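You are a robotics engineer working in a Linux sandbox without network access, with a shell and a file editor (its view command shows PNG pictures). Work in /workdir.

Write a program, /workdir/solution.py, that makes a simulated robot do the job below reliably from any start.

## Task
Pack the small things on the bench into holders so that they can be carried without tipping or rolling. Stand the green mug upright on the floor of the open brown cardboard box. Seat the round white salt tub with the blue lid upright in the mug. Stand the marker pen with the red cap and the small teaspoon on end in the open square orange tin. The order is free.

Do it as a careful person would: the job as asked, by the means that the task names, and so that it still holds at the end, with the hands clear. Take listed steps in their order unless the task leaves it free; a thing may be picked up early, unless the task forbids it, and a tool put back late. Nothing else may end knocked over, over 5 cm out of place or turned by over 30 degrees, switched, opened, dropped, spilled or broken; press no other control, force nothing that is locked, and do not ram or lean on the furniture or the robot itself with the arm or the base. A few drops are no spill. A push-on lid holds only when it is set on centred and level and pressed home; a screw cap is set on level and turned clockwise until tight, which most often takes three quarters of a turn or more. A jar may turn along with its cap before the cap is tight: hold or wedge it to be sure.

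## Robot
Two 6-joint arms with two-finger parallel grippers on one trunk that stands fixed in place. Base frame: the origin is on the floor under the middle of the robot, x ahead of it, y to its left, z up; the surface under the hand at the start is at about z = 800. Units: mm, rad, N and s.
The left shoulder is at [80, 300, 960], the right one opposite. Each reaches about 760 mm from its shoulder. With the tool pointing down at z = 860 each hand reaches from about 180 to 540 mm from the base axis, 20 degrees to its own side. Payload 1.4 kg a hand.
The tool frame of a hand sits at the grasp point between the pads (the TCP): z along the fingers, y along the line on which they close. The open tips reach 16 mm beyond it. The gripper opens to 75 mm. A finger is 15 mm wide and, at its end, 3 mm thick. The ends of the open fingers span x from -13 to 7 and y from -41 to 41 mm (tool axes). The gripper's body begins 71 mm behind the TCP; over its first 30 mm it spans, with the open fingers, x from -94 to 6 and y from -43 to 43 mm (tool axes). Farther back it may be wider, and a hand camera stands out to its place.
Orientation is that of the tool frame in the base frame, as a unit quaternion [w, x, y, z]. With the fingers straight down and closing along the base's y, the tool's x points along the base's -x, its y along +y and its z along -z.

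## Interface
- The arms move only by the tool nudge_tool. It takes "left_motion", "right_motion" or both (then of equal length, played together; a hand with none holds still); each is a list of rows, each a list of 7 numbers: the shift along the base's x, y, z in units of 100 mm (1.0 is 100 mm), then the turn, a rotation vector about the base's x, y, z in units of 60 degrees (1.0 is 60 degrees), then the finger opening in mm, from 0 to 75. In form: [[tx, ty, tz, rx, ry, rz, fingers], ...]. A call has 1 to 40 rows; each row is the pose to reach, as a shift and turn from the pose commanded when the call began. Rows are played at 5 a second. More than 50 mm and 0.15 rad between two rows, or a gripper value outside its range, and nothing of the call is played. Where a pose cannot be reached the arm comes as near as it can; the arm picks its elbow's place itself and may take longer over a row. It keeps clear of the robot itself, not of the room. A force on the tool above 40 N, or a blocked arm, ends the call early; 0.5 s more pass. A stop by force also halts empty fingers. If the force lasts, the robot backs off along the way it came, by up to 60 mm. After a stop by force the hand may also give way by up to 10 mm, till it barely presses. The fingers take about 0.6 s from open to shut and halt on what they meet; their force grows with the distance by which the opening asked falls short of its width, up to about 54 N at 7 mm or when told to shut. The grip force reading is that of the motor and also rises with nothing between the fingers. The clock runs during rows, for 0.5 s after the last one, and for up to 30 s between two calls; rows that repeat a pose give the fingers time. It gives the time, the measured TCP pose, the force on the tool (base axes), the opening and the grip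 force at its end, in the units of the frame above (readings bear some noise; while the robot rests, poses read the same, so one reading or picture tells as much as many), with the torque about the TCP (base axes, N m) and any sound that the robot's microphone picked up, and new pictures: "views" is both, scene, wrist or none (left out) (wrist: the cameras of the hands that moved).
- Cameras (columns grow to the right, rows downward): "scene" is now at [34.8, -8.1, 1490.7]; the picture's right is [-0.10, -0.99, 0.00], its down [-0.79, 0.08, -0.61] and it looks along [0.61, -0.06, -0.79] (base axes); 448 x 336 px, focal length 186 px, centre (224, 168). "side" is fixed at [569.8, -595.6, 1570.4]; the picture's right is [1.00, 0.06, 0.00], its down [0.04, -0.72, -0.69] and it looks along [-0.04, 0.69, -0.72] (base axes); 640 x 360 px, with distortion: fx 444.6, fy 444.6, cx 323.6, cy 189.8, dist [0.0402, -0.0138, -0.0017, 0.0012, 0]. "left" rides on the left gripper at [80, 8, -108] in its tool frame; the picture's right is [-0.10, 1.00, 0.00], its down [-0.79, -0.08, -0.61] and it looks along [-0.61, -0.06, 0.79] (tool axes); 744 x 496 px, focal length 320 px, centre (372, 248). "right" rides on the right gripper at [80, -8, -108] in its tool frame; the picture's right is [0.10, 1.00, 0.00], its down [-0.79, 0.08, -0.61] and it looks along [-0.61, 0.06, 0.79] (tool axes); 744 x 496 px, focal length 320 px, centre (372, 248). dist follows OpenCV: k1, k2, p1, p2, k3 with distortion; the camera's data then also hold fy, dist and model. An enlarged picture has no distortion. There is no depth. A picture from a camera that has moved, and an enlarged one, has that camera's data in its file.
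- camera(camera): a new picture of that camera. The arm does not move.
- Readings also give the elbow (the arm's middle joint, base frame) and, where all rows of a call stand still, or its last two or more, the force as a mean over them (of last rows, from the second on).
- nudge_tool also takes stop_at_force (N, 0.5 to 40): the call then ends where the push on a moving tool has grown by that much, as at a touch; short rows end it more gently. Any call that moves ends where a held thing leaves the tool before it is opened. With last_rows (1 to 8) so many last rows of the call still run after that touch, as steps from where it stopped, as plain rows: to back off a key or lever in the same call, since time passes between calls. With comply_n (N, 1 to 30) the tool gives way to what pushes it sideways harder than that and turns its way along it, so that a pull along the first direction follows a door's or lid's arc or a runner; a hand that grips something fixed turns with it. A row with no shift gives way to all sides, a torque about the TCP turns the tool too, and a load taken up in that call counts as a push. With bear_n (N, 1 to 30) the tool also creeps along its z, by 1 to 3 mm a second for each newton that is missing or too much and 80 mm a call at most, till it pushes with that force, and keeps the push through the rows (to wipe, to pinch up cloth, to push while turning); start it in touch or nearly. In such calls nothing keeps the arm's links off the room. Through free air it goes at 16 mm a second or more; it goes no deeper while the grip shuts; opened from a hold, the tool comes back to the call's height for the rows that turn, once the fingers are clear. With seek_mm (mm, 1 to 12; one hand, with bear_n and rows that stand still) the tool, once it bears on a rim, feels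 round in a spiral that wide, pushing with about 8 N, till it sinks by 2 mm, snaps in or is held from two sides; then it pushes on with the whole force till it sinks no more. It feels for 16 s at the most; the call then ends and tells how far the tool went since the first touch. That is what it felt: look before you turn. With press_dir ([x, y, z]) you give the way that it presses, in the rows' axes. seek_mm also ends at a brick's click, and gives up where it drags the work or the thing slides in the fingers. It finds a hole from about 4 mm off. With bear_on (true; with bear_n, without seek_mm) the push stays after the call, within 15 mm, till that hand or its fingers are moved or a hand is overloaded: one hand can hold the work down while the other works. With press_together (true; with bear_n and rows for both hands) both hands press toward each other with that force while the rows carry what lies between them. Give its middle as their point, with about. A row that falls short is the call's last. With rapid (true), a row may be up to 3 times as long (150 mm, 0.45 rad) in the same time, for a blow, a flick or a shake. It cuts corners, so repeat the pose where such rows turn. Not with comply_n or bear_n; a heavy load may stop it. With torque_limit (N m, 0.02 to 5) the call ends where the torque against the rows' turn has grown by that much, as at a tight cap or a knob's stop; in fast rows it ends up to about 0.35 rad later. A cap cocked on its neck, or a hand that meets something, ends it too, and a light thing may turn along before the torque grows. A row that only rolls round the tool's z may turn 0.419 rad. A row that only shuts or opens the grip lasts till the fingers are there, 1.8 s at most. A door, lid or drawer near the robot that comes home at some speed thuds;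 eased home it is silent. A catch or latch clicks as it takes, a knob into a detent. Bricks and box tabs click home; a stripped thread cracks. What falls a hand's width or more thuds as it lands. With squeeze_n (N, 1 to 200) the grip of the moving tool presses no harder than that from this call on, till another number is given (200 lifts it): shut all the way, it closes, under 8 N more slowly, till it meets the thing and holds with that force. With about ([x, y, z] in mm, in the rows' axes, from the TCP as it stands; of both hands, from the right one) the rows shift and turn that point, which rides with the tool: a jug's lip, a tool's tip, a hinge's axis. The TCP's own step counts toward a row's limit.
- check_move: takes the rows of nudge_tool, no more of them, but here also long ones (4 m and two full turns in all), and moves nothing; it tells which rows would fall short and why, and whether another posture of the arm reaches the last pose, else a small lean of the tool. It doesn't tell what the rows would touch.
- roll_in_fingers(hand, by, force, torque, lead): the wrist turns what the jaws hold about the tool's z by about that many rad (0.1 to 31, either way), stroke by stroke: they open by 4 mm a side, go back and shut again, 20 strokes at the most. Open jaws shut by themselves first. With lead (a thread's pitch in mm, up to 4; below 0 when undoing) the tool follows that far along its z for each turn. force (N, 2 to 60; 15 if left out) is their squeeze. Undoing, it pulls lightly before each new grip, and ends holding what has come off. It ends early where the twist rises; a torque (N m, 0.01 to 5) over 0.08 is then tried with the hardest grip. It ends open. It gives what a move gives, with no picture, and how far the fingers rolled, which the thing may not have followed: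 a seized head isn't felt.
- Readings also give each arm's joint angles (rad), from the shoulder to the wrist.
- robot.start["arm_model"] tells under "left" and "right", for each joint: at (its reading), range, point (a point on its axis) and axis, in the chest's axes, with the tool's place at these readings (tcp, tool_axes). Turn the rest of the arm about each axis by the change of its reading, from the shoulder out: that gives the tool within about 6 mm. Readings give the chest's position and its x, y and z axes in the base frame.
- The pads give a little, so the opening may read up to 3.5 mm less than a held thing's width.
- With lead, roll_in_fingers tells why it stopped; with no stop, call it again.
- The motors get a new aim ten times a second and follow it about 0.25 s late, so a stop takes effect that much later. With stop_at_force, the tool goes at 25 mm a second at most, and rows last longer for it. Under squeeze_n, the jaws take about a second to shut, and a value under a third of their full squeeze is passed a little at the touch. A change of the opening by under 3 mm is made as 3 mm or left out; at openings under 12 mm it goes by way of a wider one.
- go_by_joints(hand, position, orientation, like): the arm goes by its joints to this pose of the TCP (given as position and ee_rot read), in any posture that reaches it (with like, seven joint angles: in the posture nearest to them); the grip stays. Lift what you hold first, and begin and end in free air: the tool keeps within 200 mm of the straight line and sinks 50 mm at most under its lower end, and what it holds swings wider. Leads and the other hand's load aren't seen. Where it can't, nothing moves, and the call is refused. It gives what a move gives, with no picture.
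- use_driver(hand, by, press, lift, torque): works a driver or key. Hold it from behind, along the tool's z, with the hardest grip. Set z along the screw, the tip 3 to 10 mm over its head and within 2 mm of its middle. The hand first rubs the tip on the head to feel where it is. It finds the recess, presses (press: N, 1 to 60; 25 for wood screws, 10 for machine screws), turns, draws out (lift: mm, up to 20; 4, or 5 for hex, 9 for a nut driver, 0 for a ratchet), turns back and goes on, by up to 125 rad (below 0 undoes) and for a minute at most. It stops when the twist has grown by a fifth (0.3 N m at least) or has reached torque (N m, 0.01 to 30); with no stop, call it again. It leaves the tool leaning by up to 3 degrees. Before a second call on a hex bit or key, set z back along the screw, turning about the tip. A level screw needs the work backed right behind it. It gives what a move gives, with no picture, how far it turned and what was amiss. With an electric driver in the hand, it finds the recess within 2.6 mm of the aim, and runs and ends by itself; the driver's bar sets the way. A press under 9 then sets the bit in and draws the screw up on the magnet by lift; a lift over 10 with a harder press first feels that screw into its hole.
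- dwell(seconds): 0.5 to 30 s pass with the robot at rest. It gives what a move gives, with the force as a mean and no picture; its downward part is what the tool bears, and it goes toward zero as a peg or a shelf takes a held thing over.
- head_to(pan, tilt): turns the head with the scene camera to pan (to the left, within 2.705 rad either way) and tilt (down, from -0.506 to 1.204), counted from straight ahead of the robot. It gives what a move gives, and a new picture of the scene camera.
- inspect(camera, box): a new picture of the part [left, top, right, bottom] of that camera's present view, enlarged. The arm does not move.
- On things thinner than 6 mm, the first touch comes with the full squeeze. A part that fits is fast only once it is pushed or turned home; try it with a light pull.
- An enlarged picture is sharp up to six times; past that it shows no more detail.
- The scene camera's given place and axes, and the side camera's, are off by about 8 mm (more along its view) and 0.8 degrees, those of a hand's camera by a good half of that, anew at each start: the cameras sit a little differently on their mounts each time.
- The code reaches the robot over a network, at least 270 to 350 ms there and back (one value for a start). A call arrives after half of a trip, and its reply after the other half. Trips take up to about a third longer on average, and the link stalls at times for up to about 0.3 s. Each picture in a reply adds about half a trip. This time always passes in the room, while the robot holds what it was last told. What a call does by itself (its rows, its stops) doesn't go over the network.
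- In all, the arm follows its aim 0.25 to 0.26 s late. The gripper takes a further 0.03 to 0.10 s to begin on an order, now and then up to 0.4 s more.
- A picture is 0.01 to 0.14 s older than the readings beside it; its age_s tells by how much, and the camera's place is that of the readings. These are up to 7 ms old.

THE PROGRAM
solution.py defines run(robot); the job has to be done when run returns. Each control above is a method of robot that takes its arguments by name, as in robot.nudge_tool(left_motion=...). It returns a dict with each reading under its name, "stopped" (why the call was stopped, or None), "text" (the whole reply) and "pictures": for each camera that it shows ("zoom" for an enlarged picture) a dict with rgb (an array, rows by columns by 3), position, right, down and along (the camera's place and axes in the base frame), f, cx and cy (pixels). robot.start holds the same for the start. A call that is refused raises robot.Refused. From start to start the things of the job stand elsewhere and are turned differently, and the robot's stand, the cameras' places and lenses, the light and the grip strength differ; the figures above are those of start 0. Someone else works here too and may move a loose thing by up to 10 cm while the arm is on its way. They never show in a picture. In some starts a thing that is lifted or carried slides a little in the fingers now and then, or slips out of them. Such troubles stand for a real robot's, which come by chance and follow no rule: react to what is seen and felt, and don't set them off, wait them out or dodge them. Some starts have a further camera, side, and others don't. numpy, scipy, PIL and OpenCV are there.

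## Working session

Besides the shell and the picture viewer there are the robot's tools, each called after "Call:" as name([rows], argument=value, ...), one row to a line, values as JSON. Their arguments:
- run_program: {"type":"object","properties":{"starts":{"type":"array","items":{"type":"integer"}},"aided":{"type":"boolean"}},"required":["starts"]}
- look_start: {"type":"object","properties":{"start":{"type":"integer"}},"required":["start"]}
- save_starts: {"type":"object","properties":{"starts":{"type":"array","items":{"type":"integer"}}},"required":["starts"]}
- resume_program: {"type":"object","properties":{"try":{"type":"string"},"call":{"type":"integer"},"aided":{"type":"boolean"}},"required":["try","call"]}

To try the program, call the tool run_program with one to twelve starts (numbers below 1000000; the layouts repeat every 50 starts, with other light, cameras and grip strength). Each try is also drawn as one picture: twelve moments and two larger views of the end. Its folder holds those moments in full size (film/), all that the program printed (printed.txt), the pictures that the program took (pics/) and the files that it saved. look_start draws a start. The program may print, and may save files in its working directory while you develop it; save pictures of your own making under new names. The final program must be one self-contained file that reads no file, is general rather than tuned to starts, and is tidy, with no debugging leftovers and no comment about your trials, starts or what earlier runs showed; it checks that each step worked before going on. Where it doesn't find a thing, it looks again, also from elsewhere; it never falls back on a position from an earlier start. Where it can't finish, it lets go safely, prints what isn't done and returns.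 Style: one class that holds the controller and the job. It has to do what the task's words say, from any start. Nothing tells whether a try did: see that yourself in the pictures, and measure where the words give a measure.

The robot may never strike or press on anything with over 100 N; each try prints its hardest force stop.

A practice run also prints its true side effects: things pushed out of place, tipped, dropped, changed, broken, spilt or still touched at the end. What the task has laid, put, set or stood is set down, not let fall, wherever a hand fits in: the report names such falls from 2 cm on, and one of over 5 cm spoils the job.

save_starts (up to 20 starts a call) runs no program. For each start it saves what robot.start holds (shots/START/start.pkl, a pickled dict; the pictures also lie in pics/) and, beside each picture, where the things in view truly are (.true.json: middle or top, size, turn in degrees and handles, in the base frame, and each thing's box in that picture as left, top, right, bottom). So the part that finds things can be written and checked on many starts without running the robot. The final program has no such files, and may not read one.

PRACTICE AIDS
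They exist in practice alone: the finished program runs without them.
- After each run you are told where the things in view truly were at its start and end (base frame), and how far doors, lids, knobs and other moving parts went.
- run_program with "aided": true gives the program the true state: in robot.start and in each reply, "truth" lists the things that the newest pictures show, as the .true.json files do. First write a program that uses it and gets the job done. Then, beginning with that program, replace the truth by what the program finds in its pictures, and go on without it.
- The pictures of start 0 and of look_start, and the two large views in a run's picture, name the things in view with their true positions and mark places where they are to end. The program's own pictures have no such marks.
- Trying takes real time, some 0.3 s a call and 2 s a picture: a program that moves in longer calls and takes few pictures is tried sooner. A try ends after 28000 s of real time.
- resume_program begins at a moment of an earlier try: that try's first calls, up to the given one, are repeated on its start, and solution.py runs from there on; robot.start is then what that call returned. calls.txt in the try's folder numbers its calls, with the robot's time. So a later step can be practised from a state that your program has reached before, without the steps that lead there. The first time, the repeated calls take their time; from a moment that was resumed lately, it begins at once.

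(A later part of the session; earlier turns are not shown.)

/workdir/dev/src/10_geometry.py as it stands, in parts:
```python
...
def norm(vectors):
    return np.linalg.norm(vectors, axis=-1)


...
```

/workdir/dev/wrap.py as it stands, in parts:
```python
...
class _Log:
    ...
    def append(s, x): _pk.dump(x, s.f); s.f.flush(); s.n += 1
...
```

```bash
cd /workdir/dev && cat src/30_shapes.py; cat wrap.py; cat show.sh; cat build.sh; ls /workdir /workdir/runs | tail -40
```

```text
# ------------------------------------------------------------------------------------ shapes

def loop(radius, height, half=(0, 0)):
    """A level circle, or with half a rectangle that has corners of this radius."""
    ring = heading((np.arange(32) + 0.5) * np.pi / 16)
    return ring * radius + np.sign(ring) * (*np.maximum(np.subtract(half, radius), 0), 0) + height * UP


def drum(*rings):
    """Points of an upright round part, given as (radius, height) pairs."""
    return np.concatenate([loop(*ring) for ring in rings])


def rod(*rings):
    """A round part of the lying pen."""
    return apply(frame(9 * UP) @ turn(LEFT, np.pi / 2), drum(*rings))


def solid(centre, half, radius=0.0, wall=None):
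    """An upright prism with rounded corners; with wall it is hollow."""
    return Bunch(centre=np.array(centre), half=np.array(half), radius=radius, wall=wall)


def distance_to(body, points):
    beyond = abs(points - body.centre) - body.half
    x, y, z = beyond[..., 0] + body.radius, beyond[..., 1] + body.radius, beyond[..., 2]

    def outside(a, b):
        return np.sqrt(np.maximum(a, 0) ** 2 + np.maximum(b, 0) ** 2) + np.minimum(np.maximum(a, b), 0)

    level = outside(x, y) - body.radius
    return outside(level if body.wall is None else np.maximum(level, -level - body.wall), z)


BALL = unit(grid(*[[-1, -0.4, 0.4, 1]] * 3))
MUG_HANDLE = np.array([[38, 0, 79], [54, 0, 80], [66, 0, 71], [71, 0, 55], [66, 0, 38],
                       [54, 0, 26], [38, 0, 21]])
SPOON_EDGE = np.array([[-70, 2.5, 2], [-63, 4.4, 2], [-35, 4, 3], [10, 2.2, 12], [29, 2.2, 13]])

THINGS = {
    "box": Bunch(
        parts=[("brown", grid([-85, 85], [-95, 95], [0, 89]))],
        solids=[solid((0, 0, 45), (85, 95, 45), wall=3)], symmetry=2, blob=85, rivals=3, sure=0.6),
    "tub": Bunch(
        parts=[("blue", drum((27, 106), (27, 121))), ("grey blue", drum((29.3, 3.5), (29.3, 96), (27, 106)))],
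        solids=[solid((0, 0, 61), (29, 29, 61), 29)], symmetry=72, blob=22, rivals=4, sure=0.6),
    "tin": Bunch(
        parts=[("dark", loop(14, 113, (35.3, 35.3))),
               ("grey orange card", np.concatenate([loop(10, z, (36, 36)) for z in (2, 91)]))],
        solids=[solid((0, 0, 56.5), (37, 37, 56.5), 10, wall=3)],
        symmetry=4, blob=25, rivals=20, sure=0.52),
    "mug": Bunch(
        parts=[("grey", loop(38.2, 95.4)), ("green", drum((36, 0), (38.4, 5), (38.4, 94))),
               *[("green", np.concatenate(MUG_HANDLE[i:i + 2, None] + BALL * [5.5, 7, 5.5]))
                 for i in range(6)]],
        solids=[solid((0, 0, 47.5), (39, 39, 47.5), 39, wall=4), solid((58, 0, 50), (19, 7, 36))],
        symmetry=1, blob=25, rivals=14, sure=0.55),
    "pen": Bunch(
        parts=[("red", rod((8.9, 21), (8.9, 62), (7, 67.5))), ("grey", rod((8.6, -58), (8.6, 21))),
               ("red", rod((7.5, -66.5), (8.4, -58)))],
        solids=[solid((0, 0, 9), (67.5, 9, 9))], symmetry=1, blob=10, rivals=20, sure=0.63),
    "spoon": Bunch(
        parts=[("grey", drum((21, 10.5), (10, 3)) * [1, 0.66, 1] + 49 * AHEAD),
               *[("grey", np.concatenate(SPOON_EDGE[i:i + 3, None] * grid([1], [-1, 1], [1])))
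                 for i in (0, 2)]],
        solids=[solid((49, 0, 7), (21, 14.5, 7), 14), solid((-21, 0, 6), (49, 5, 6))],
        symmetry=1, blob=12, rivals=25, sure=0.66),
}


FINGER = np.array([[7, 0, 16], [7, 3, 16], [-5, 0, 16], [7, 0, -70], [3, 29, -60], [-80, 0, -66]])
FINGERTIPS = np.array([[5.9, -39.5, 14.0], [5.9, 39.5, 14.0]])
PALM = grid([-94, 7], [-50, 50], [-61, -101])
HAND_LIMBS = np.array([[-9, -32, -80], [-9, 32, -80], [-78, -32, -80], [-78, 32, -80],
                       [-44, 0, -95], [-44, 0, -166], [5, 0, -115], [65, 0, -120],
                       [89, -8, -120], [89, 8, -120]])
LIMB_RADII = np.array([18, 18, 34, 12, 22, 34, 42, 45])
HAND_MIDDLE, HAND_RADIUS = np.array([[-15, 0, -100]]), 115
STAND = solid((0, 0, 420), (150, 600, 420))


def corners_of(name, pose):
    return apply(pose, np.concatenate([points for _, points in THINGS[name].parts]))


def bulk_of(name):
    """A lattice of points that fills a thing."""
    points = []
    for body in THINGS[name].solids:
        lattice = body.centre + grid(*(np.linspace(-h, h, int(h / 8) + 2) for h in body.half))
        points.append(lattice[distance_to(body, lattice) < 3])
    return np.concatenate(points)


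def distance_to_things(poses, points):
    distance = np.full(points.shape[:-1], np.inf)
    for name, pose in poses.items():
        local = (points - place_of(pose)) @ pose[:3, :3]
        for body in THINGS[name].solids:
            distance = np.minimum(distance, distance_to(body, local))
    return distance


def fingers_at(opening):
    return [(FINGER + opening / 2 * LEFT) * [1, side, 1] for side in (-1, 1)]


def limbs_of(hand, tool):
    """The ends (..., limb, 2, 3) of the capsules that make up a hand and its arm."""
    arm = solve_arm(hand, tool)
    motor = arm.points[..., 4:5, :] + 62 * arm.axes[..., 4:5, :]
    ends = np.concatenate([apply(tool, HAND_LIMBS), motor, arm.points[..., [4, 3, 2, 2, 1], :]], -2)
    return ends.reshape(ends.shape[:-2] + (-1, 2, 3))


def clearance(hand, tools, opening, obstacles):
    """The room that an arm has at each of these tool poses; fingertips may touch the bench."""
    def spread(first, last, shares):
        return np.concatenate([first + share * (last - first) for share in shares], -2)

    shares = (0, 0.09, 0.2, 0.33, 0.48, 0.65, 0.85)
    fingers = apply(tools, np.vstack([spread(one[:3], one[3:], shares) for one in fingers_at(opening)]))
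    limbs = limbs_of(hand, tools)
    balls = spread(limbs[..., :-1, 0, :], limbs[..., :-1, 1, :], (0, 0.33, 0.67, 1))
    room = np.minimum(distance_to_things(obstacles, balls), balls[..., 2] - BENCH)
    return np.min([distance_to_things(obstacles, fingers).min(-1),
                   20 * (fingers[..., 2].min(-1) - BENCH + 2),
                   np.min(np.minimum(room, distance_to(STAND, balls)) - np.tile(LIMB_RADII[:-1], 4), -1) - 6,
                   distance_to(STAND, apply(tools, HAND_MIDDLE))[..., 0] - HAND_RADIUS,
                   np.min(limbs[..., :5, :, 0] - LIMB_RADII[:5, None], (-1, -2)) - TRUNK], axis=0)


def hide(view, points, margin):
    """Mark what a convex body covers in a picture as not seen."""
    hull = cv2.convexHull(np.clip(project(view, points), -9999, 9999).astype(np.int32))
    cv2.fillConvexPoly(view.seen, hull, 0)
    cv2.polylines(view.seen, [hull], True, 0, 2 * margin)




# DEV WRAPPER
import pickle as _pk, sys as _sys, time as _time, traceback as _tb
_run = globals().get("run")
class _Log:
    def __init__(s): s.n = 0; s.f = open('log.pkl', 'wb')
    def append(s, x): _pk.dump(x, s.f); s.f.flush(); s.n += 1
    def __len__(s): return s.n
class _Proxy:
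    def __init__(s, robot):
        s._r = robot; s.start = robot.start; s.Refused = robot.Refused; s.log = _Log(); s.log.append(('start', {}, s._pack(robot.start)))
    def _pack(s, o):
        o = dict(o)
        if o.get('pictures'):
            o['pictures'] = {c: dict(p, rgb=cv2.imencode('.png', np.asarray(p['rgb'], np.uint8))[1]) for c, p in o['pictures'].items()}
        return o
    def __getattr__(s, n):
        def f(**k):
            try: o = getattr(s._r, n)(**k)
            except s.Refused as e:
                s.log.append((n, k, str(e))); raise
            s.log.append((n, k, s._pack(o)))
            if o.get('stopped') or 'out of reach' in o['text']: print('!!', len(s.log) - 1, o.get('stopped'), [l[:160] for l in o['text'].split('\n') if 'out of reach' in l])
            return o
        return f
def run(robot):
    np.set_printoptions(precision=1, suppress=True, linewidth=200)
    p = _Proxy(robot); so = _sys.stdout; _sys.stdout = out = open('out.txt', 'w', buffering=1); t = _time.process_time()
    try: _run(p)
    except Exception: _tb.print_exc(file=out); print('CRASH', _tb.format_exc()[-90:], file=so)
    finally:
        print('cpu', _time.process_time() - t, 'MB', __import__('resource').getrusage(0).ru_maxrss // 1024); _sys.stdout = so; out.close()
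def _angles(p):
    c=axis_of(p,1);return '%.0f/%.0f/%.0f'%(wrap(bearing(c)-np.pi/2)/DEG,np.arctan2(-p[2,0],-p[2,2])/DEG,np.arcsin(c[2])/DEG)
def _dump(self, views, tag, poses=None):
    for v in views:
        im = np.ascontiguousarray(v.rgb.astype(np.uint8)[..., ::-1]); im[v.seen < 0.5] //= 2
        for n, p in (poses or self.poses).items():
            for _, pts, _ in outline(v, n, p):
                for q in project(v, pts):
                    if abs(q).max() < 5000: cv2.circle(im, (int(round(q[0])), int(round(q[1]))), 1 if tag == 'survey' else 0, (0, 255, 255), -1)
        cv2.imwrite(f'v{len(self.robot.log):04d}_{tag}_{v.camera}.jpg', im)
Packer.dump = _dump
#!/bin/sh
cat /workdir/runs/$1/out.txt | grep -v '^ *[~F]' | sed 's/array//g; s/np.float[0-9]*//g; s/[()]//g; s/  */ /g; s/\[ /[/g; s/None \[.*/FAR/' | cut -c1-170
#!/bin/sh
cd /workdir/dev; cat src/*.py $1 wrap.py > ../solution.py
017_start0
018_start0
019_start0
019_start3
019_start31
019_start7
020_start31
021_start31
022_start20
022_start31
022_start5
022_start81
023_start10
023_start11
023_start12
023_start13
023_start14
023_start15
023_start16
023_start20
023_start8
023_start9
024_start17
024_start18
024_start19
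024_start21
024_start22
024_start23
024_start24
024_start26
024_start27
025_start0
026_start59
026_start62
026_start68
026_start69
026_start76
027_start59
027_start69
027_start76
```

```bash
cd /workdir/dev && cat src/10_geometry.py src/20_views.py src/40_finding.py
```

```text
"""Pack a mug, a salt tub, a marker pen and a teaspoon into their holders.

The head camera maps the wood grain of the bench.  Each hand picture is matched to that map,
which tells where the hand truly is and trains a model of the arm's reading errors.  Things
are found by fitting their shapes to colour maps.  Every grasp and path is checked for reach
and clearance before it is played, and every step is checked by sight afterwards.

Units are mm and rad.  A pose is a 4 x 4 matrix; most helpers take stacks of them.
"""
from functools import partial
from itertools import islice
from types import SimpleNamespace as Bunch

import cv2
import numpy as np
from scipy.linalg import block_diag
from scipy.spatial.transform import Rotation

DEG = np.pi / 180
AHEAD, LEFT, UP = np.eye(3)
BENCH = 800.0
TRUNK = 100.0
SIDE = {"left": 1, "right": -1}
WIDE_OPEN = 75.0


# ---------------------------------------------------------------------------------- geometry

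def norm(vectors):
    return np.linalg.norm(vectors, axis=-1)


def unit(vectors):
    return vectors / (norm(vectors)[..., None] + 1e-9)


def dot(a, b):
    return np.sum(a * b, axis=-1)


def wrap(angle):
    return (angle + np.pi) % (2 * np.pi) - np.pi


def along(axis, lengths):
    return np.multiply.outer(lengths, axis)


def heading(angle):
    return along(AHEAD, np.cos(angle)) + along(LEFT, np.sin(angle))


def bearing(vectors):
    return np.arctan2(vectors[..., 1], vectors[..., 0])


def grid(*axes):
    """All combinations of the given values, one to a row."""
    return np.stack(np.meshgrid(*axes, indexing="ij"), -1).reshape(-1, len(axes)).astype(float)


def frame(position=(0, 0, 0), rotation=np.eye(3)):
    position = np.asarray(position, float)
    pose = np.zeros(np.broadcast_shapes(position.shape[:-1], rotation.shape[:-2]) + (4, 4))
    pose[..., :3, :3], pose[..., :3, 3], pose[..., 3, 3] = rotation, position, 1
    return pose


def spin(vectors):
    """Rotation matrices of rotation vectors."""
    vectors = np.asarray(vectors, float)
    return Rotation.from_rotvec(vectors.reshape(-1, 3)).as_matrix().reshape(vectors.shape + (3,))


def turn(axis, angle):
    return frame(rotation=spin(along(axis, angle)))


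def place_of(pose):
    return pose[..., :3, 3]


def axis_of(pose, index):
    return pose[..., :3, index]


def inverse(pose):
    back = np.swapaxes(pose[..., :3, :3], -1, -2)
    return frame(-dot(back, place_of(pose)[..., None, :]), back)


def apply(pose, points):
    """Points (..., n, 3) of the pose's frame in the frame that the pose is given in."""
    return points @ np.swapaxes(pose[..., :3, :3], -1, -2) + place_of(pose)[..., None, :]


def shifted(pose, shift):
    return frame(shift) @ pose


def nudged(pose, step):
    """The pose shifted by step[:3] and turned about its own origin by step[3:]."""
    return frame(place_of(pose) + step[..., :3], spin(step[..., 3:]) @ pose[..., :3, :3])


def step_to(goal, start):
    """The step that nudges start to goal."""
    rotation = goal[..., :3, :3] @ np.swapaxes(start[..., :3, :3], -1, -2)
    vectors = Rotation.from_matrix(rotation.reshape(-1, 3, 3)).as_rotvec()
    return np.concatenate([place_of(goal) - place_of(start),
                           vectors.reshape(rotation.shape[:-1])], -1)


def tool_pose(position, yaw, lean, bank=0.0):
    """A tool whose fingers lean from straight down toward the heading yaw."""
    return frame(position) @ turn(UP, yaw) @ turn(AHEAD, bank) @ turn(LEFT, np.pi - lean)


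def line(start, goal):
    return nudged(start, along(step_to(goal, start), np.linspace(0, 1, 12)))


def backed_off(tool, distance):
    """The tool drawn back from a grasp, halfway between straight up and along its fingers."""
    return shifted(tool, distance * unit(UP - axis_of(tool, 2)))


# -------------------------------------------------------------------------------------- arms

UPPER_ARM, FOREARM, WRIST_LINK = 264.0, 252.2, 74.0
FOREARM_BEND = np.arctan2(60, 245)
WRIST = np.array([[-44.0, 0.0, -166.3]])
STIFFNESS = np.array([80e3, 80e3, 80e3, 10e3, 10e3, 10e3])


def arm_base(hand):
    return np.array([60.0, 300.0 * SIDE[hand], 960.0])


def solve_arm(hand, tool):
    """The six joints for tool poses; slack is roughly the room left to a limit, in mm."""
    base, wrist = arm_base(hand), apply(tool, WRIST)[..., 0, :]
    fingers = axis_of(tool, 2)
    swing = bearing(wrist - base)
    out, across = heading(swing), heading(swing + np.pi / 2)
    pitch = wrap(np.arctan2(-fingers[..., 2], dot(fingers, out)) - 1) + 1
    link = out * np.cos(pitch)[..., None] - along(UP, np.sin(pitch))
    shoulder, knuckle = base + 20 * out, wrist - WRIST_LINK * link
    span = norm(knuckle - shoulder)

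    def corner(a, b, opposite):
        return np.arccos(np.clip((a * a + b * b - opposite ** 2) / (2 * a * b), -1, 1))

    lift = (np.arctan2(dot(knuckle - shoulder, out), (knuckle - shoulder)[..., 2])
            - corner(UPPER_ARM, span, FOREARM))
    fold = np.pi + FOREARM_BEND - corner(UPPER_ARM, FOREARM, span)
    nod = pitch - lift - fold + np.pi / 2
    wag = np.arcsin(np.clip(dot(fingers, across), -1, 1))
    roll = np.arctan2(dot(axis_of(tool, 0), across), dot(axis_of(tool, 1), across))
    elbow = shoulder + UPPER_ARM * (out * np.sin(lift)[..., None] + along(UP, np.cos(lift)))
    room = np.min([1.32 - abs(swing), 1.3 + lift, 2.95 - fold, 1.536 - abs(nod),
                   1.35 - abs(wag), 2.04 - abs(roll)], axis=0)
    return Bunch(
        angles=np.stack([swing, lift, fold, nod, wag, roll], -1),
        points=np.stack([base + 0 * out, shoulder, elbow, knuckle, wrist, wrist], -2),
        axes=np.stack([UP + 0 * out, across, across, across, np.cross(link, across), fingers], -2),
        slack=np.minimum(UPPER_ARM + FOREARM - span, 150 * room))


def pose_of_joints(hand, angles):
    swing, lift, fold, nod, wag, roll = np.moveaxis(angles, -1, 0)
    return (frame(arm_base(hand)) @ turn(UP, swing) @ frame(20 * AHEAD)
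            @ turn(LEFT, lift) @ frame(UPPER_ARM * UP)
            @ turn(LEFT, fold - FOREARM_BEND) @ frame(FOREARM * UP)
            @ turn(LEFT, nod + FOREARM_BEND) @ frame(WRIST_LINK * UP)
            @ turn(AHEAD, -wag) @ turn(UP, roll) @ frame(-WRIST[0]))


def within_reach(hand, tools, slack=3.0):
    """Tool poses, drawn in just so far that the elbow keeps a bend."""
    points = solve_arm(hand, tools).points
    span = points[..., 3, :] - points[..., 1, :]
    excess = np.maximum(norm(span) + slack - UPPER_ARM - FOREARM, 0)
    return shifted(tools, -unit(span) * excess[..., None])


def bracing(hand, tool, weight, centre):
    """The step to add to a command so that the soft joints hold a weight at this tool pose."""
    arm = solve_arm(hand, tool)
    turns = dot(np.cross(apply(tool, centre) - arm.points, weight * UP), arm.axes) / STIFFNESS
    return step_to(pose_of_joints(hand, arm.angles + turns), pose_of_joints(hand, arm.angles))


def error_terms(hand, tool, load):
    """How each likely fault of an arm would move the tool: (..., 6, faults), and its joints."""
    arm, tip = solve_arm(hand, tool), place_of(tool)[..., None, :]

    def turning(axes, points):
        return np.concatenate([np.cross(axes, tip - points), axes], -1)

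    def sliding(axes):
        return np.concatenate([axes, 0 * axes], -1)

    def torque(weight, point):
        return dot(np.cross(point - arm.points, -weight * UP), arm.axes) / 1000

    gravity = (torque(10, arm.points[..., 2:3, :]) * [1, 1, 0, 0, 0, 0]
               + torque(10, arm.points[..., 3:4, :]) * [1, 1, 1, 0, 0, 0]
               + torque(8, apply(tool, WRIST * [1, 1, 0.66])) + torque(load, tip))
    joints, own = turning(arm.axes, arm.points), np.swapaxes(tool[..., :3, :3], -1, -2)
    fixed = np.broadcast_to(np.eye(3), own.shape)
    terms = [joints * DEG * (gravity * [0, 0.15, 0.2, 0.8, 0.5, 0])[..., None],
             joints * DEG * np.array([1, 1, 1.5, 4, 3, 2])[:, None],
             sliding(own) * 5, turning(own, tip) * 0.5 * DEG,
             sliding(fixed) * 15, turning(fixed, arm_base(hand)) * DEG]
    return np.swapaxes(np.concatenate(terms, -2), -1, -2), arm.angles


def likeness(angles, others):
    """How much of the error that no listed fault explains two postures share."""
    distance = norm(angles[..., None, :] - others) ** 2
    return np.exp(-distance / 0.7) + 0.2 * np.exp(-distance / 0.04)


UNEXPLAINED = np.array([1.3, 1.3, 1.3, 0.2 * DEG, 0.2 * DEG, 0.2 * DEG]) ** 2


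# ---------------------------------------------------------------------------------- pictures

MAP_CORNER = np.array([170.0, -640.0, BENCH])
MAP_SHAPE = (820, 1240)


def camera_pose(picture):
    axes = np.array([picture["right"], picture["down"], picture["along"]], float).T
    return frame(picture["position"], Rotation.from_matrix(axes).as_matrix())


def make_view(camera, picture):
    rgb = np.asarray(picture["rgb"], np.float32)
    return Bunch(camera=camera, rgb=rgb, pose=camera_pose(picture), f=picture["f"],
                 centre=np.array([picture["cx"], picture["cy"]]) - 0.5,
                 seen=np.ones(rgb.shape[:2], np.float32), wood=None, colours={}, doubt=1.2)


def project(view, points, pose=None):
    pose = view.pose if pose is None else pose
    local = (points - place_of(pose)) @ pose[:3, :3]
    return local[..., :2] / np.maximum(local[..., 2:], 1.0) * view.f + view.centre


def sight_lines(view, pixels):
    """Directions of pixels in the camera's own frame."""
    slopes = (np.asarray(pixels, float) - view.centre) / view.f
    return np.concatenate([slopes, np.ones_like(slopes[..., :1])], -1)


def meet_level(pose, lines, level=BENCH):
    rays = lines @ pose[:3, :3].T
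    return place_of(pose) + rays * (level - pose[2, 3]) / np.minimum(rays[..., 2:], -1e-3)


def sample(image, pixels):
    """Image values at an (n, m, 2) array of pixels; zero outside."""
    return cv2.remap(image, np.clip(pixels, -9, 9999).astype(np.float32), None, cv2.INTER_LINEAR)


def blur(image, sigma):
    return cv2.GaussianBlur(image, (0, 0), sigma)


def blur_within(image, mask, sigma):
    return blur(image * mask, sigma) / (blur(mask, sigma) + 1e-4)


def shades(rgb):
    """Log red over green, log green over blue, and log brightness."""
    logs = np.log(rgb + 6)
    return np.stack([logs[..., 0] - logs[..., 1], logs[..., 1] - logs[..., 2],
                     np.log(rgb.mean(-1) + 6)], -1)


def wood_shade(views):
    """The shades of the bare bench as one camera renders it."""
    core = grid(np.arange(360, 800, 8), np.arange(-400, 400, 8), [BENCH])[None]
    found = np.concatenate([shades(sample(blur(v.rgb, 1.5) * v.seen[..., None],
                                          project(v, core)))[0] for v in views])
    found = found[(found[:, 0] > 0.02) & (found[:, 1] > 0.02)]
    return np.median(found[found[:, 2] > np.percentile(found[:, 2], 30)], axis=0)


def map_points(rows=slice(None), columns=slice(None)):
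    x, y = np.meshgrid(np.arange(MAP_SHAPE[0])[rows], np.arange(MAP_SHAPE[1])[columns],
                       indexing="ij")
    return MAP_CORNER + np.stack([x, y, 0 * x], -1)


def grain(view, points, usable=True):
    """The wood grain at bench points, evened to unit contrast, and where it shows."""
    pixels = project(view, points)
    rgb = sample(blur(view.rgb, 0.5), pixels)
    tone = shades(blur(rgb, 1.5)) - view.wood
    bare = (usable & (sample(view.seen, pixels) > 0.99) & (abs(tone[..., 0]) < 0.07)
            & (abs(tone[..., 1] + 0.02) < 0.15) & (tone[..., 2] > -0.8))
    bare = cv2.erode(bare.astype(np.float32), np.ones((5, 5)))
    grey = np.log(rgb.mean(-1) + 6)
    fine = (blur_within(grey, bare, 0.8) - blur_within(grey, bare, 2.5)) * bare
    return fine / (np.sqrt(blur_within(fine * fine, bare, 6)) + 0.002), bare


def match_grain(view, bench_map, reach, spacing):
    """Pixels of a hand picture and the bench points whose grain they show."""
    half, eye = 18, place_of(view.pose)
    radius = min(2.6 * (eye[2] - BENCH), 420) * min(view.f / 320, 1.8)
    low = np.maximum(eye[:2] - MAP_CORNER[:2] - radius, 0).astype(int)
    points = map_points(*(slice(at, at + max(int(2 * radius), 50)) for at in low))
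    pattern, bare = grain(view, points, norm(points[..., :2] - eye[:2]) < radius)
    cover = cv2.blur(bare, (2 * half + 1,) * 2)[half:-half:spacing, half:-half:spacing]
    padded = np.pad(bench_map, reach)
    seen, found = [], []
    for i, j in np.argwhere(cover > 0.6) * spacing:
        size, (a, b) = 2 * half + 1, low + (i, j)
        score = cv2.matchTemplate(padded[a:a + size + 2 * reach, b:b + size + 2 * reach],
                                  pattern[i:i + size, j:j + size], cv2.TM_CCORR) / size ** 2
        u, v = np.unravel_index(score.argmax(), score.shape)
        if min(u, v) > 0 and max(u, v) < 2 * reach and score[u, v] > 0.13:
            before, after = score[[u - 1, u], [v, v - 1]], score[[u + 1, u], [v, v + 1]]
            peak = (u, v) + (before - after) / (2 * (before + after - 2 * score[u, v]) - 1e-9)
            seen.append(points[i + half, j + half])
            found.append(seen[-1] + np.append(peak - reach, 0))
    return project(view, np.reshape(seen, (-1, 3))), np.reshape(found, (-1, 3))


def register(view, bench_map, reach):
    """Match a hand picture to the map from its rough pose: (pixels, bench points) or None."""
    view = Bunch(**vars(view))
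    lens = np.array([[view.f, 0, view.centre[0]], [0, view.f, view.centre[1]], [0, 0, 1]])
    spacing = int(np.clip((view.pose[2, 3] - BENCH) / 12, 9, 22))
    for reach, tolerance in ((reach, 2.5), (7, 1.5), (4, 1.0)):
        pixels, points = match_grain(view, bench_map, reach, spacing)
        if len(pixels) < 25:
            return None
        agree = cv2.findHomography(pixels, points[:, :2], cv2.RANSAC, tolerance)[1][:, 0] > 0
        if agree.sum() < 15:
            return None
        pixels, points, start = pixels[agree], points[agree], inverse(view.pose)
        vector, shift = cv2.solvePnPRefineLM(points, pixels, lens, None,
                                             cv2.Rodrigues(start[:3, :3])[0], start[:3, 3:].copy())
        view.pose = inverse(frame(shift[:, 0], spin(vector[:, 0])))
    return (pixels, points) if agree.mean() > 0.7 and len(pixels) >= 30 else None


def slopes_of(function, steps):
    """A function's value at zero and its derivatives there."""
    value = function(0 * steps)
    return value, np.stack([(function(step) - value) / step.sum() for step in np.diag(steps)], -1)


def find_fingertip(grey, guess):
    """The middle of a finger's last few rows of pixels; the finger is dark and points up."""
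    left, top = np.round(guess).astype(int) - 40
    window = cv2.resize(blur(grey[top:top + 80, left:left + 80], 0.6), None, fx=4, fy=4)
    level = (np.percentile(window, 3) + np.median(window)) / 2
    _, labels, stats, _ = cv2.connectedComponentsWithStats((window < level).astype(np.uint8))
    finger = 1 + np.argmax(stats[1:, cv2.CC_STAT_AREA])
    rows, columns = np.nonzero(labels[:stats[finger, cv2.CC_STAT_TOP] + 24] == finger)
    return np.array([left + (columns.mean() - 1.5) / 4, top + (rows.mean() - 1.5) / 4])


# ---------------------------------------------------------------------------- finding things

COLOURS = {"wood": (0, 0), "card": (0.075, 0.095), "orange": (0.38, 0.42), "red": (0.62, -0.17),
           "green": (-0.24, 0.13), "blue": (-0.36, -0.56), "grey": (-0.115, -0.19)}
GRADES = {"dark": (0, 0, -1), "brown": (3, 9, -1)}
EDGE = np.array([[1, 2, 3, 4, 0, -4, -3, -2, -1]]) / 10


def colour_at(view, colours, pixels):
    """How dark or brown pixels are against the wood, or how far they have one of the named colours."""
    maps = view.colours
    if not maps:
        known = np.array(list(COLOURS.values()), np.float32)
        maps["tone"] = np.array([shades(row) - view.wood for row in blur(view.rgb, 0.9)])
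        maps["nearest"] = np.array([np.argmax(row[:, :2] @ known.T - dot(known, known) / 2, -1)
                                    for row in maps["tone"]], np.uint8)
    if colours not in maps and colours in GRADES:
        maps[colours] = np.uint8(100 * np.clip(0.4 + maps["tone"] @ np.float32(GRADES[colours]), 0, 2.3))
    elif colours not in maps:
        wanted = np.uint8(100 * np.isin(list(COLOURS), colours.split()))
        maps[colours] = blur(wanted[maps["nearest"]], 0.8)
    return sample(maps[colours], pixels).astype(np.float32) / 100


def outline(view, name, pose):
    """Where colour edges of a thing should show: (colours, points, outward pixel directions)."""
    hulls, edges = [], []
    mirroring = name == "spoon" and abs(pose[2, 2]) < 0.9
    for colours, points in THINGS[name].parts:
        is_mouth, points = np.ptp(points[:, 2]) == 0, apply(pose, points)
        if is_mouth and unit(place_of(view.pose) - points.mean(0)) @ axis_of(pose, 2) < 0.04:
            continue
        pixels = project(view, points)
        order = cv2.convexHull(pixels.astype(np.float32), returnPoints=False)[:, 0]
        order = np.append(order, order[0])
        normals = unit(np.diff(pixels[order], axis=0))[:, ::-1] * [1, -1]
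        hulls.append(Bunch(colours=" ".join(COLOURS) if mirroring else colours, corners=points[order], normals=normals,
                           offsets=dot(normals, pixels[order[1:]]),
                           depth=norm(points.mean(0) - place_of(view.pose))))
    for hull in hulls:
        lengths = np.append(0, np.cumsum(norm(np.diff(hull.corners, axis=0)) + 1e-6))
        at = np.interp(np.arange(0, lengths[-1], 3.0), lengths, np.arange(len(lengths)))
        side = at.astype(int)
        points = hull.corners[side] + np.diff(hull.corners, axis=0)[side] * (at - side)[:, None]
        pixels, normals = project(view, points), hull.normals[side]
        shown = np.ones(len(points), bool)
        for other in hulls:
            alike = other.colours == hull.colours
            if other is not hull and (alike or other.depth < hull.depth):
                probes = pixels + normals * view.f / hull.depth * (1.5 if alike else -3)
                shown &= np.max(probes @ other.normals.T - other.offsets, axis=1) > 0
        if shown.any():
            edges.append((hull.colours, points[shown], normals[shown]))
    return edges


def trace(view, name, pose, others, reach):
    """Look across a thing's expected outline, up to reach mm each way, for its true edges."""
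    edges = outline(view, name, pose)
    colours = np.concatenate([[colours] * len(points) for colours, points, _ in edges])
    points, normals = (np.concatenate([edge[i] for edge in edges]) for i in (1, 2))
    rays = place_of(view.pose) - points
    scale = view.f / np.maximum(-rays @ axis_of(view.pose, 2), 1)
    offsets = np.arange(-reach - 3, reach + 3.1, 0.5)
    pixels = project(view, points)
    lines = pixels[:, None] + (normals * scale[:, None])[:, None] * offsets[:, None]
    profiles = np.zeros(lines.shape[:2], np.float32)
    for kind in set(colours):
        profiles[colours == kind] = colour_at(view, kind, lines[colours == kind])
    seen = cv2.erode(sample(view.seen, lines), np.ones((1, 9))) > 0.99
    within, beyond = (cv2.filter2D(profiles, -1, np.maximum(side * EDGE, 0)) for side in (1, -1))
    contrast = norm(cv2.filter2D(sample(view.colours["tone"], lines), -1, EDGE))
    contrast *= contrast == cv2.dilate(contrast, np.ones((1, 7)))
    steps = (within - beyond) * seen
    faint = np.clip(within * beyond, 0, 1) * 0.6 * contrast / (contrast + 0.08) * seen
    best = np.argmax(np.maximum(steps, faint) * np.maximum(1 - 0.5 * (offsets / reach) ** 2, 0), 1)
    way = points[:, None] + unit(rays)[:, None] * np.arange(6, 220, 5.0)[:, None]
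    middle = len(offsets) // 2
    shown = seen[:, middle] & (distance_to_things(others, way).min(1) > 2)
    found = np.flatnonzero(shown), best[shown]
    return Bunch(points=apply(inverse(pose), points[shown]), targets=lines[found],
                 normals=(normals / scale[:, None])[shown], share=shown.mean(),
                 sharpness=np.clip(2 * np.maximum(steps, faint)[found] - 0.3, 0, 1),
                 hits=np.clip(2 * steps[shown, middle - 4:middle + 5].max(1, initial=0) - 0.3, 0, 1),
                 filled=np.minimum(within[shown, middle - 2], 1))


def evidence_of(traces):
    """The count of outline points that show where they should, less that of the others."""
    return sum(np.sum(2 * one.hits - 1) for one in traces)


def agreement(traces):
    """The share of an outline that shows where it should; hits all on one side count for less."""
    hits = sum(one.hits.sum() - norm((one.hits - one.hits.mean()) @ unit(one.normals)) / 2
               for one in traces if one.share)
    shown = sum(one.share for one in traces)
    return hits / (sum(len(one.hits) for one in traces) + 1e-9) * min(shown / 0.2, 1)


def fit(views, name, pose, others, spread=(30, 30, 0, 0, 0, 0.5), pivot=None, reach=8):
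    """Move a thing to its edges, as freely as spread allows in the pivot's frame.

    Each picture may shift by its doubt as well.  The score, from 0 to 1, tells how well the
    pictures agree with the outline, and filled how much of it has the right colour inside.
    """
    pivot = frame(place_of(pose)) if pivot is None else pivot
    local, state = inverse(pivot) @ pose, np.zeros(6 + 2 * len(views))
    give = [view.doubt * view.f / norm(place_of(pose - view.pose)) for view in views]

    def unpack(values):
        moved = [Bunch(**{**vars(view), "centre": view.centre + size * shift})
                 for view, size, shift in zip(views, give, values[6:].reshape(-1, 2))]
        return pivot @ nudged(frame(), values[:6] * spread) @ local, moved

    def misfit(step):
        guess, moved = unpack(state + step)
        return np.concatenate([dot(project(view, apply(guess, one.points)) - one.targets, one.normals)
                               for view, one in zip(moved, traces)])

    for limit in (reach, reach, reach / 2 + 1, 4, 3, 3):
        pose, moved = unpack(state)
        traces = [trace(view, name, pose, others, limit) for view in moved]
        sharpness = np.concatenate([one.sharpness for one in traces])
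        value, slopes = slopes_of(misfit, np.full(len(state), 1e-3))
        step = 0 * state
        for _ in range(4):
            weighted = slopes.T * sharpness / (1 + (3 * (value + slopes @ step) / limit) ** 2) / 20
            step = np.linalg.solve(weighted @ slopes + np.eye(len(state)), -weighted @ value - state)
        state = state + step
    filled = np.concatenate([one.filled for one in traces])
    best = max(agreement([one]) * min(one.share / 0.5, 1) for one in traces)
    return Bunch(pose=pose, views=moved, evidence=evidence_of(traces),
                 traces=traces, shown=sum(one.share for one in traces),  #DBG
                 filled=filled.sum() / (len(filled) + 1e-9),
                 score=(agreement(traces) + max(agreement(traces), best)) / 2)


def search(view, name, rest):
    """Likely poses, by one picture, of a thing that rests in the given way anywhere on the bench."""
    thing, guesses = THINGS[name], []
    colours, key = thing.parts[1 if name == "mug" and rest[2, 2] < 0.9 else 0]
    middle = apply(rest, key).mean(0)
    spots = map_points()[::3, ::3] + (middle[2] - BENCH) * UP
    plan = colour_at(view, colours, project(view, spots)) * sample(view.seen, project(view, spots))
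    blobs = blur(plan, thing.blob / 5) - blur(plan, thing.blob / 2)
    peaks = (blobs == cv2.dilate(blobs, np.ones((7, 7)))) & (blobs > 0.1)
    wobble = grid(*[np.linspace(-0.4, 0.4, 5) * thing.blob] * 2, [0])
    yaws = turn(UP, np.arange(0, 360 / thing.symmetry if rest[2, 2] > 0.9 else 360, 5) * DEG)

    def contrast(pose):
        gap, steps = 0.2 * thing.blob * view.f / norm(place_of(pose - view.pose)), []
        for kind, points, normals in outline(view, name, pose):
            pixels = project(view, points + wobble[:, None])
            steps.append(colour_at(view, kind, pixels - gap * normals)
                         - colour_at(view, kind, pixels + gap * normals))
        return np.clip(np.concatenate(steps, axis=1), 0, 1).mean(1)

    for spot in spots[peaks][np.argsort(-blobs[peaks])[:thing.rivals]]:
        poses = frame(spot) @ yaws @ shifted(rest, -middle)
        table = np.array([contrast(pose) for pose in poses])
        scores, poses = table.max(1), shifted(poses, wobble[table.argmax(1)])
        best = (scores >= np.roll(scores, 1)) & (scores >= np.roll(scores, -1)) & (scores > 0.2)
        guesses += zip(scores[best], poses[best])
    return [pose for _, pose in sorted(guesses, key=lambda guess: -guess[0])[:4]]
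```

```bash
cd /workdir/dev && ./show.sh 027_start69 | grep -v locate | head -90; cat lg.py
```

```text
heights [-6.2 -2. 1.6]
left mount [2. 0.5 0.2] unmatched [[626.3, 149.2, 1021.2]]
park anchor True
right mount [-3.6 2.2 1.4] unmatched []
park anchor True
MOVE lay mug left 10.031547095998746
 take look [-1.1 0.5 0. 0. 0. 0.2] 0.47 0.98 0.65
 take look [1.9 1.1 0.5 0. 0. 0.2] 1.0 1.0 0.63
 take look [0.4 -0.2 0. 0. 0. 0. ] 1.0 1.0 0.63
 take look [0.9 -0.1 -0. 0. 0. -0.1] 1.0 1.0 0.67
 grip 10.8 54.7 [-5.9, 2.7, 0.6] [-0.8 1.6 -0.8]
 in hand [-2.3 -1. 1.8 -0.6 -4.8 0.1] 1.0 1.0 [0.57] 10.4
 put cost 1.6024464375301994
 in hand [0.1 -1.1 2.6 -3.8 -4.1 -2.6] 0.86 0.77 [0.83, 0.7, 0.61] 7.4
 lower [-1.2 0.8 -31.9 -3.3 -0.6 -0. ] 11.0 4.3 [-0.7, -2.0, -0.5]
 lower [1.8 1.7 -18.3 -0.7 -0.8 -0.2] 11.0 13.1 [-1.2, -2.4, -2.0]
 lower [0.8 1.6 -11.5 0.3 -0.1 -0.1] 9.2 6.8 [-2.9, -4.3, -0.6]
 lower [-0.1 1.4 -9.9 0.9 0.5 0. ] 5.8 1.6 [-4.8, -4.5, 0.1]
 lower [-0.8 1.5 -8.7 1.2 0.7 0. ] 5.0 1.2 [-1.9, -0.3, 2.8]
 lower [-1.2 2.4 -8.6 1.1 0.6 0.2] 5.0 0.1 [-2.6, -1.4, 1.8]
 lower [-1.6 1.9 -8.1 1.2 0.7 0. ] 5.0 0.5 [-1.2, 0.1, 1.8]
 lower [-1.6 1.6 -7.5 1.1 0.8 -0.1] 5.0 0.6 [-2.9, -0.9, 4.5]
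 lower [-1.9 1.8 -6.8 1.1 0.9 -0.1] 5.0 0.7 [0.4, 1.7, 5.0]
 lower [-1.6 1.7 -5.3 1.3 1. -0.3] 5.0 1.5 [-1.2, 1.4, 6.0]
 lower [-1.2 2. -4.7 1.3 0.9 -0.2] 5.0 0.6 [-4.7, -0.6, 7.2]
 lower [-1.3 1.9 -4.5 1.3 1. -0.3] 5.0 0.2 [-3.7, 0.0, 8.1]
 lower [-2. 2. -4.2 1.5 0.7 -0.3] 5.0 0.2 [-4.5, -0.3, 10.5]
 lower [-1.6 1.8 -3.2 1.4 0.7 -0.4] 5.0 1.0 [-4.2, 0.4, 11.2]
 unloaded [420.9 425.6 824.9]
MOVE mug left 4.7 [-17.7 30.9 85.4] 78/-32/-18 call 131
 take look [-0.2 -0.2 0.1 -0. 0. 0.4] 1.0 1.0 0.9
Trouble: the left hand cannot get to the mug.
MOVE mug left 4.3 [30.9 -17.7 85.4] 78/-32/-18 call 154
 take look [0.1 0. 0.6 -0. 0. -0.4] 0.94 0.98 0.9
 take look [0.2 -3.8 -0.3 -0. -0. -0. ] 0.97 0.96 0.86
Trouble: the left hand cannot get to the mug.
MOVE mug left 5.9 [-22.8 27.4 85.4] 81/-32/-8 call 183
 take look [-0.1 -0.1 0.5 0. 0. 0.3] 1.0 1.0 0.97
 take look [4.7 -12.1 -2.2 -0. -0. -0.2] 0.99 0.94 0.95
!! 199 stopped in row 1 left hand: the force on the tool passed its limit at 40 N the readings are from after the stop; the commanded pose is now the measured one []
Trouble: the left arm was stopped stopped in row 1 left hand: the force on the tool passed its limit at 40 N the readings are from after the stop; the commanded pose is n
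MOVE mug left 5.5 [25.7 -25.4 86.6] 82/-40/-28 call 211
 take look [0.7 -0.9 0.7 -0. -0. 1.2] 0.93 0.96 0.78
 take look [-2.2 -3.2 0.4 0. -0. 9.2] 0.92 0.95 0.71
 take look [-3.4 -6.6 -2.3 0. 0. 5.4] 0.84 0.88 0.67
 take look [-10.4 -11. -4.3 -0. -0. -0.6] 0.53 0.51 0.65
Trouble: the mug is not where it was.
MOVE mug left 2.6 [-32.6 15.5 86.6] 122/-40/12 call 273
Trouble: the left arm has no clear way.
MOVE mug left 2.9 [29.8 -20.5 86.6] 122/-40/-18 call 283
 take look [1.9 1.4 -0.1 -0. -0. 2.4] 0.98 0.93 0.86
 take look [5.7 -9.1 -0.2 0. -0. -3.1] 0.92 0.89 0.91
!! 302 stopped in row 1 left hand: the force on the tool passed its limit at 42 N the readings are from after the stop; the commanded pose is now the measured one []
Trouble: the left arm was stopped stopped in row 1 left hand: the force on the tool passed its limit at 42 N the readings are from after the stop; the commanded pose is n
MOVE mug left 4.1 [29.8 -20.5 86.6] 116/-40/-18 call 315
 take look [0.6 -0.1 0.6 -0. -0. 1.2] 0.95 0.93 0.87
 take look [4.6 -8.6 -0.1 -0. -0. -2.6] 0.87 0.9 0.87
!! 334 stopped in row 1 left hand: the force on the tool passed its limit at 40 N the readings are from after the stop; the commanded pose is now the measured one []
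Trouble: the left arm was stopped stopped in row 1 left hand: the force on the tool passed its limit at 40 N the readings are from after the stop; the commanded pose is n
MOVE mug left 4.1 [29.8 -20.5 86.6] 108/-40/-18 call 347
 take look [0.5 -0.5 0.7 -0. -0. 1.2] 0.93 0.92 0.92
 take look [3.3 -8.5 0.4 0. 0. -2.2] 0.9 0.91 0.86
!! 369 stopped in row 1 left hand: the force on the tool passed its limit at 41 N the readings are from after the stop; the commanded pose is now the measured one []
Trouble: the left arm was stopped stopped in row 1 left hand: the force on the tool passed its limit at 41 N the readings are from after the stop; the commanded pose is n
Not done: the mug is not in the box; the tub is not in the mug.
cpu 69.289889303 MB 396
import pickle,sys,numpy as np
np.set_printoptions(precision=2,suppress=True,linewidth=200)
L=__import__('replay').load_log(f'/workdir/runs/{sys.argv[1]}')
h=sys.argv[2]
for i in range(int(sys.argv[3]),min(int(sys.argv[4])+1,len(L))):
    n,k,o=L[i]
    if n!='nudge_tool' or isinstance(o,str): 
        if n not in('inspect','camera'): print(i,n,o if isinstance(o,str) else '')
        continue
    if h+'_motion' not in k: continue
    r=np.array(k[h+'_motion'])
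    t=[l for l in o['text'].split('\n') if 'out of reach' in l or 'stopped' in l or 'posture' in l]
    print(i,len(r),(r[-1,:6]*[100,100,100,60,60,60]).round(0).astype(int),np.round(o[h+'_position']).astype(int),np.array(o[h+'_joint angles'])[[0,1,3,4,5,6]],np.round(o[h+'_contact_force']).astype(int),(t[0][:int(sys.argv[5])] if t and len(sys.argv)>5 else 'F' if t else ''))
```

View /workdir/runs/027_start69/v0196_take_left.jpg

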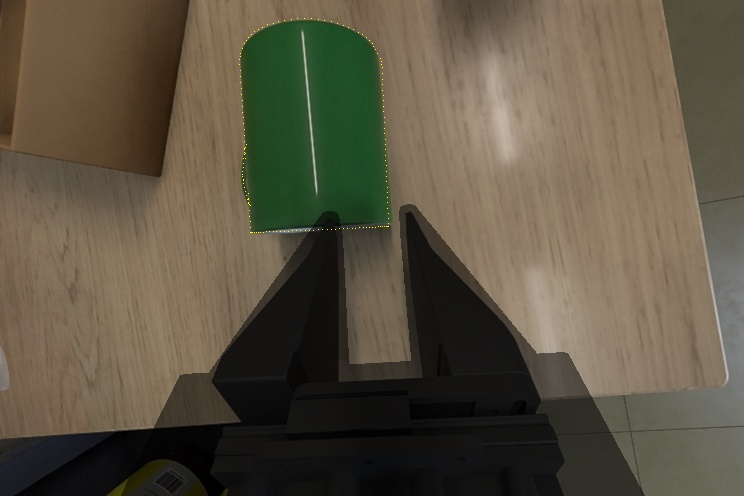

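```bash
cd /workdir/dev && python3 lg.py 027_start69 left 183 200; ls /workdir/runs/027_start69/film
```

```text
183 21 [ 146   52 -128  -54   81   90] [413 431 886] [-0.62  0.77  1.31  1.31  1.12  0.73] [-2  1  1] 
185 1 [  0  -3 -10   0   0   0] [413 430 879] [-0.62  0.78  1.32  1.29  1.12  0.73] [-1 -1  2] 
186 1 [ 0 -4 -9  0  0  0] [413 428 878] [-0.62  0.78  1.33  1.29  1.11  0.73] [1 4 6] 
187 1 [  0  -3 -10   0   0   0] [413 426 877] [-0.62  0.78  1.34  1.28  1.1   0.73] [-1  2  8] 
188 1 [  0  -1 -10   0   1   0] [414 425 875] [-0.62  0.79  1.34  1.28  1.09  0.73] [-6  2  9] 
189 1 [-1  0 -9  1  1 -1] [414 424 875] [-0.62  0.79  1.34  1.27  1.09  0.73] [-4  6 14] 
190 1 [  0  -2 -10   0   0   0] [414 424 874] [-0.62  0.79  1.35  1.27  1.09  0.73] [-3  6 16] 
191 1 [  0  -2 -10   0   0   0] [416 418 872] [-0.61  0.8   1.35  1.27  1.06  0.73] [-4  6 19] 
192 1 [ -1   1 -10   1   1   0] [416 418 872] [-0.61  0.8   1.35  1.27  1.06  0.73] [-1  9 21] 
193 1 [ -2   1 -10   1   1   0] [416 418 871] [-0.61  0.8   1.36  1.26  1.06  0.74] [-4  8 25] 
194 1 [ -1   1 -10   1   1  -1] [416 418 870] [-0.61  0.8   1.36  1.25  1.06  0.74] [-3  8 26] 
196 1 [ 1 -3 -9  1  0  0] [416 416 869] [-0.61  0.8   1.37  1.25  1.06  0.74] [-6 12 30] 
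197 1 [ 1 -3 -9  1  0  0] [415 415 866] [-0.61  0.8   1.37  1.25  1.06  0.75] [-6 14 34] 
198 1 [  1  -3 -10   1   0  -1] [415 415 864] [-0.6   0.81  1.37  1.25  1.06  0.75] [-6 16 36] 
199 1 [ 1 -3 -9  1  0  0] [414 406 879] [-0.6   0.79  1.37  1.3   1.01  0.74] [1 1 2] F
200 8 [-4 22 67  0  0  0] [417 436 928] [-0.65  0.79  1.15  1.49  1.06  0.7 ] [-2 -3 -2] 
00_0s.png
01_18s.png
02_48s.png
03_77s.png
04_111s.png
05_139s.png
06_163s.png
07_217s.png
08_268s.png
09_335s.png
10_425s.png
11_517s.png
```

```bash
cd /workdir/dev && cat > lost.py <<'E'
import sys,glob,numpy as np,pickle
np.set_printoptions(precision=1,suppress=True,linewidth=200)
def load(d):
    f=open(d+'/log.pkl','rb')
    while True:
        try: n,k,o=pickle.load(f)
        except Exception: return
        if isinstance(o,dict): o.pop('pictures',None)
        yield n,k,o
for r in sys.argv[1:]:
  for d in sorted(glob.glob(f'/workdir/runs/{r}_*')):
    L=list(load(d)); res=[]; prev=None; win={'left':[],'right':[]}
    for i,(n,k,o) in enumerate(L):
        if isinstance(o,str): continue
        if n=='nudge_tool':
            h='left' if 'left_motion' in k else 'right'
            rows=np.array(k[h+'_motion'])
            if len(rows)==1:
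                lost=rows[0,:3]*100-(np.array(o[h+'_position'])-prev[h+'_position'])
                win[h].append(lost); res.append((np.linalg.norm(np.sum(win[h][-5:],0)),i))
            else: win[h]=[]
        else: win={'left':[],'right':[]}
        if 'left_position' in o: prev=o
    res.sort(reverse=True); print(d[-11:],len(res),[(round(a),b) for a,b in res[:5]])
E
python3 lost.py 022 023 024
```

```text
022_start20 0 []
022_start31 0 []
/022_start5 0 []
022_start81 0 []
023_start10 0 []
023_start11 0 []
023_start12 0 []
023_start13 0 []
023_start14 0 []
023_start15 0 []
023_start16 0 []Traceback (most recent call last):
  File "/workdir/dev/lost.py", line 12, in <module>
    L=list(load(d)); res=[]; prev=None; win={'left':[],'right':[]}
  File "/workdir/dev/lost.py", line 4, in load
    f=open(d+'/log.pkl','rb')
FileNotFoundError: [Errno 2] No such file or directory: '/workdir/runs/023_start20/log.pkl'
```

```bash
cd /workdir/dev && cat replay.py | head -30; ls -la /workdir/runs/024_start17/log.pkl /workdir/runs/023_start10/log.pkl; df -h /workdir | tail -1
```

```text
import pickle,cv2,numpy as np
def load_log(d):
    f=open(d+'/log.pkl','rb');o=[]
    try:
        while 1:o.append(pickle.load(f))
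    except Exception:pass
    return o[0] if isinstance(o[0],list) else o
def unpack(o):
    o=dict(o)
    if o.get('pictures'):o['pictures']={c:dict(p,rgb=cv2.imdecode(p['rgb'],1) if p['rgb'].ndim<3 else p['rgb']) for c,p in o['pictures'].items()}
    return o
class End(BaseException):pass
class Fake:
    class Refused(Exception):pass
    def __init__(s,d,upto=10**9):
        s.log=load_log(d);s.start=unpack(s.log[0][2]);s.i=0;s.upto=upto
    def __getattr__(s,n):
        def f(**k):
            s.i+=1
            if s.i>=min(len(s.log),s.upto) or s.log[s.i][0]!=n:raise End(f'{s.i} {n}')
            if isinstance(s.log[s.i][2],str):raise s.Refused(s.log[s.i][2])
            return unpack(s.log[s.i][2])
        return f
-rw-r--r-- 1 agent agent 45400900 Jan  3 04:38 /workdir/runs/023_start10/log.pkl
-rw-r--r-- 1 agent agent 62410326 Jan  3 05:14 /workdir/runs/024_start17/log.pkl
/dev/vda        252G  8.1G   74G  10% /
```

```bash
cd /workdir/dev && python3 lost.py 024 026
```

```text
024_start17 97 [(15, 173), (15, 79), (14, 176), (14, 175), (14, 80)]
024_start18 68 [(10, 237), (10, 236), (8, 235), (7, 170), (6, 234)]
024_start19 68 [(11, 68), (10, 70), (9, 65), (9, 91), (8, 66)]
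024_start21 108 [(14, 239), (10, 238), (9, 152), (8, 210), (8, 153)]
024_start22 93 [(25, 245), (25, 251), (20, 244), (20, 250), (15, 249)]
024_start23 74 [(9, 76), (7, 60), (6, 177), (6, 63), (5, 175)]
024_start24 96 [(15, 212), (12, 211), (9, 143), (9, 152), (8, 210)]
024_start26 109 [(16, 140), (16, 146), (16, 134), (15, 148), (15, 147)]
024_start27 151 [(50, 332), (50, 365), (50, 359), (50, 354), (50, 348)]
026_start59 77 [(8, 135), (8, 62), (8, 128), (8, 250), (8, 249)]
026_start62 74 [(11, 154), (11, 63), (10, 153), (9, 152), (8, 234)]
026_start68 87 [(16, 223), (16, 220), (16, 94), (15, 222), (15, 221)]
026_start69 23 [(9, 82), (7, 83), (6, 68), (5, 69), (5, 81)]
026_start76 136 [(61, 399), (57, 398), (54, 397), (51, 273), (50, 274)]
```

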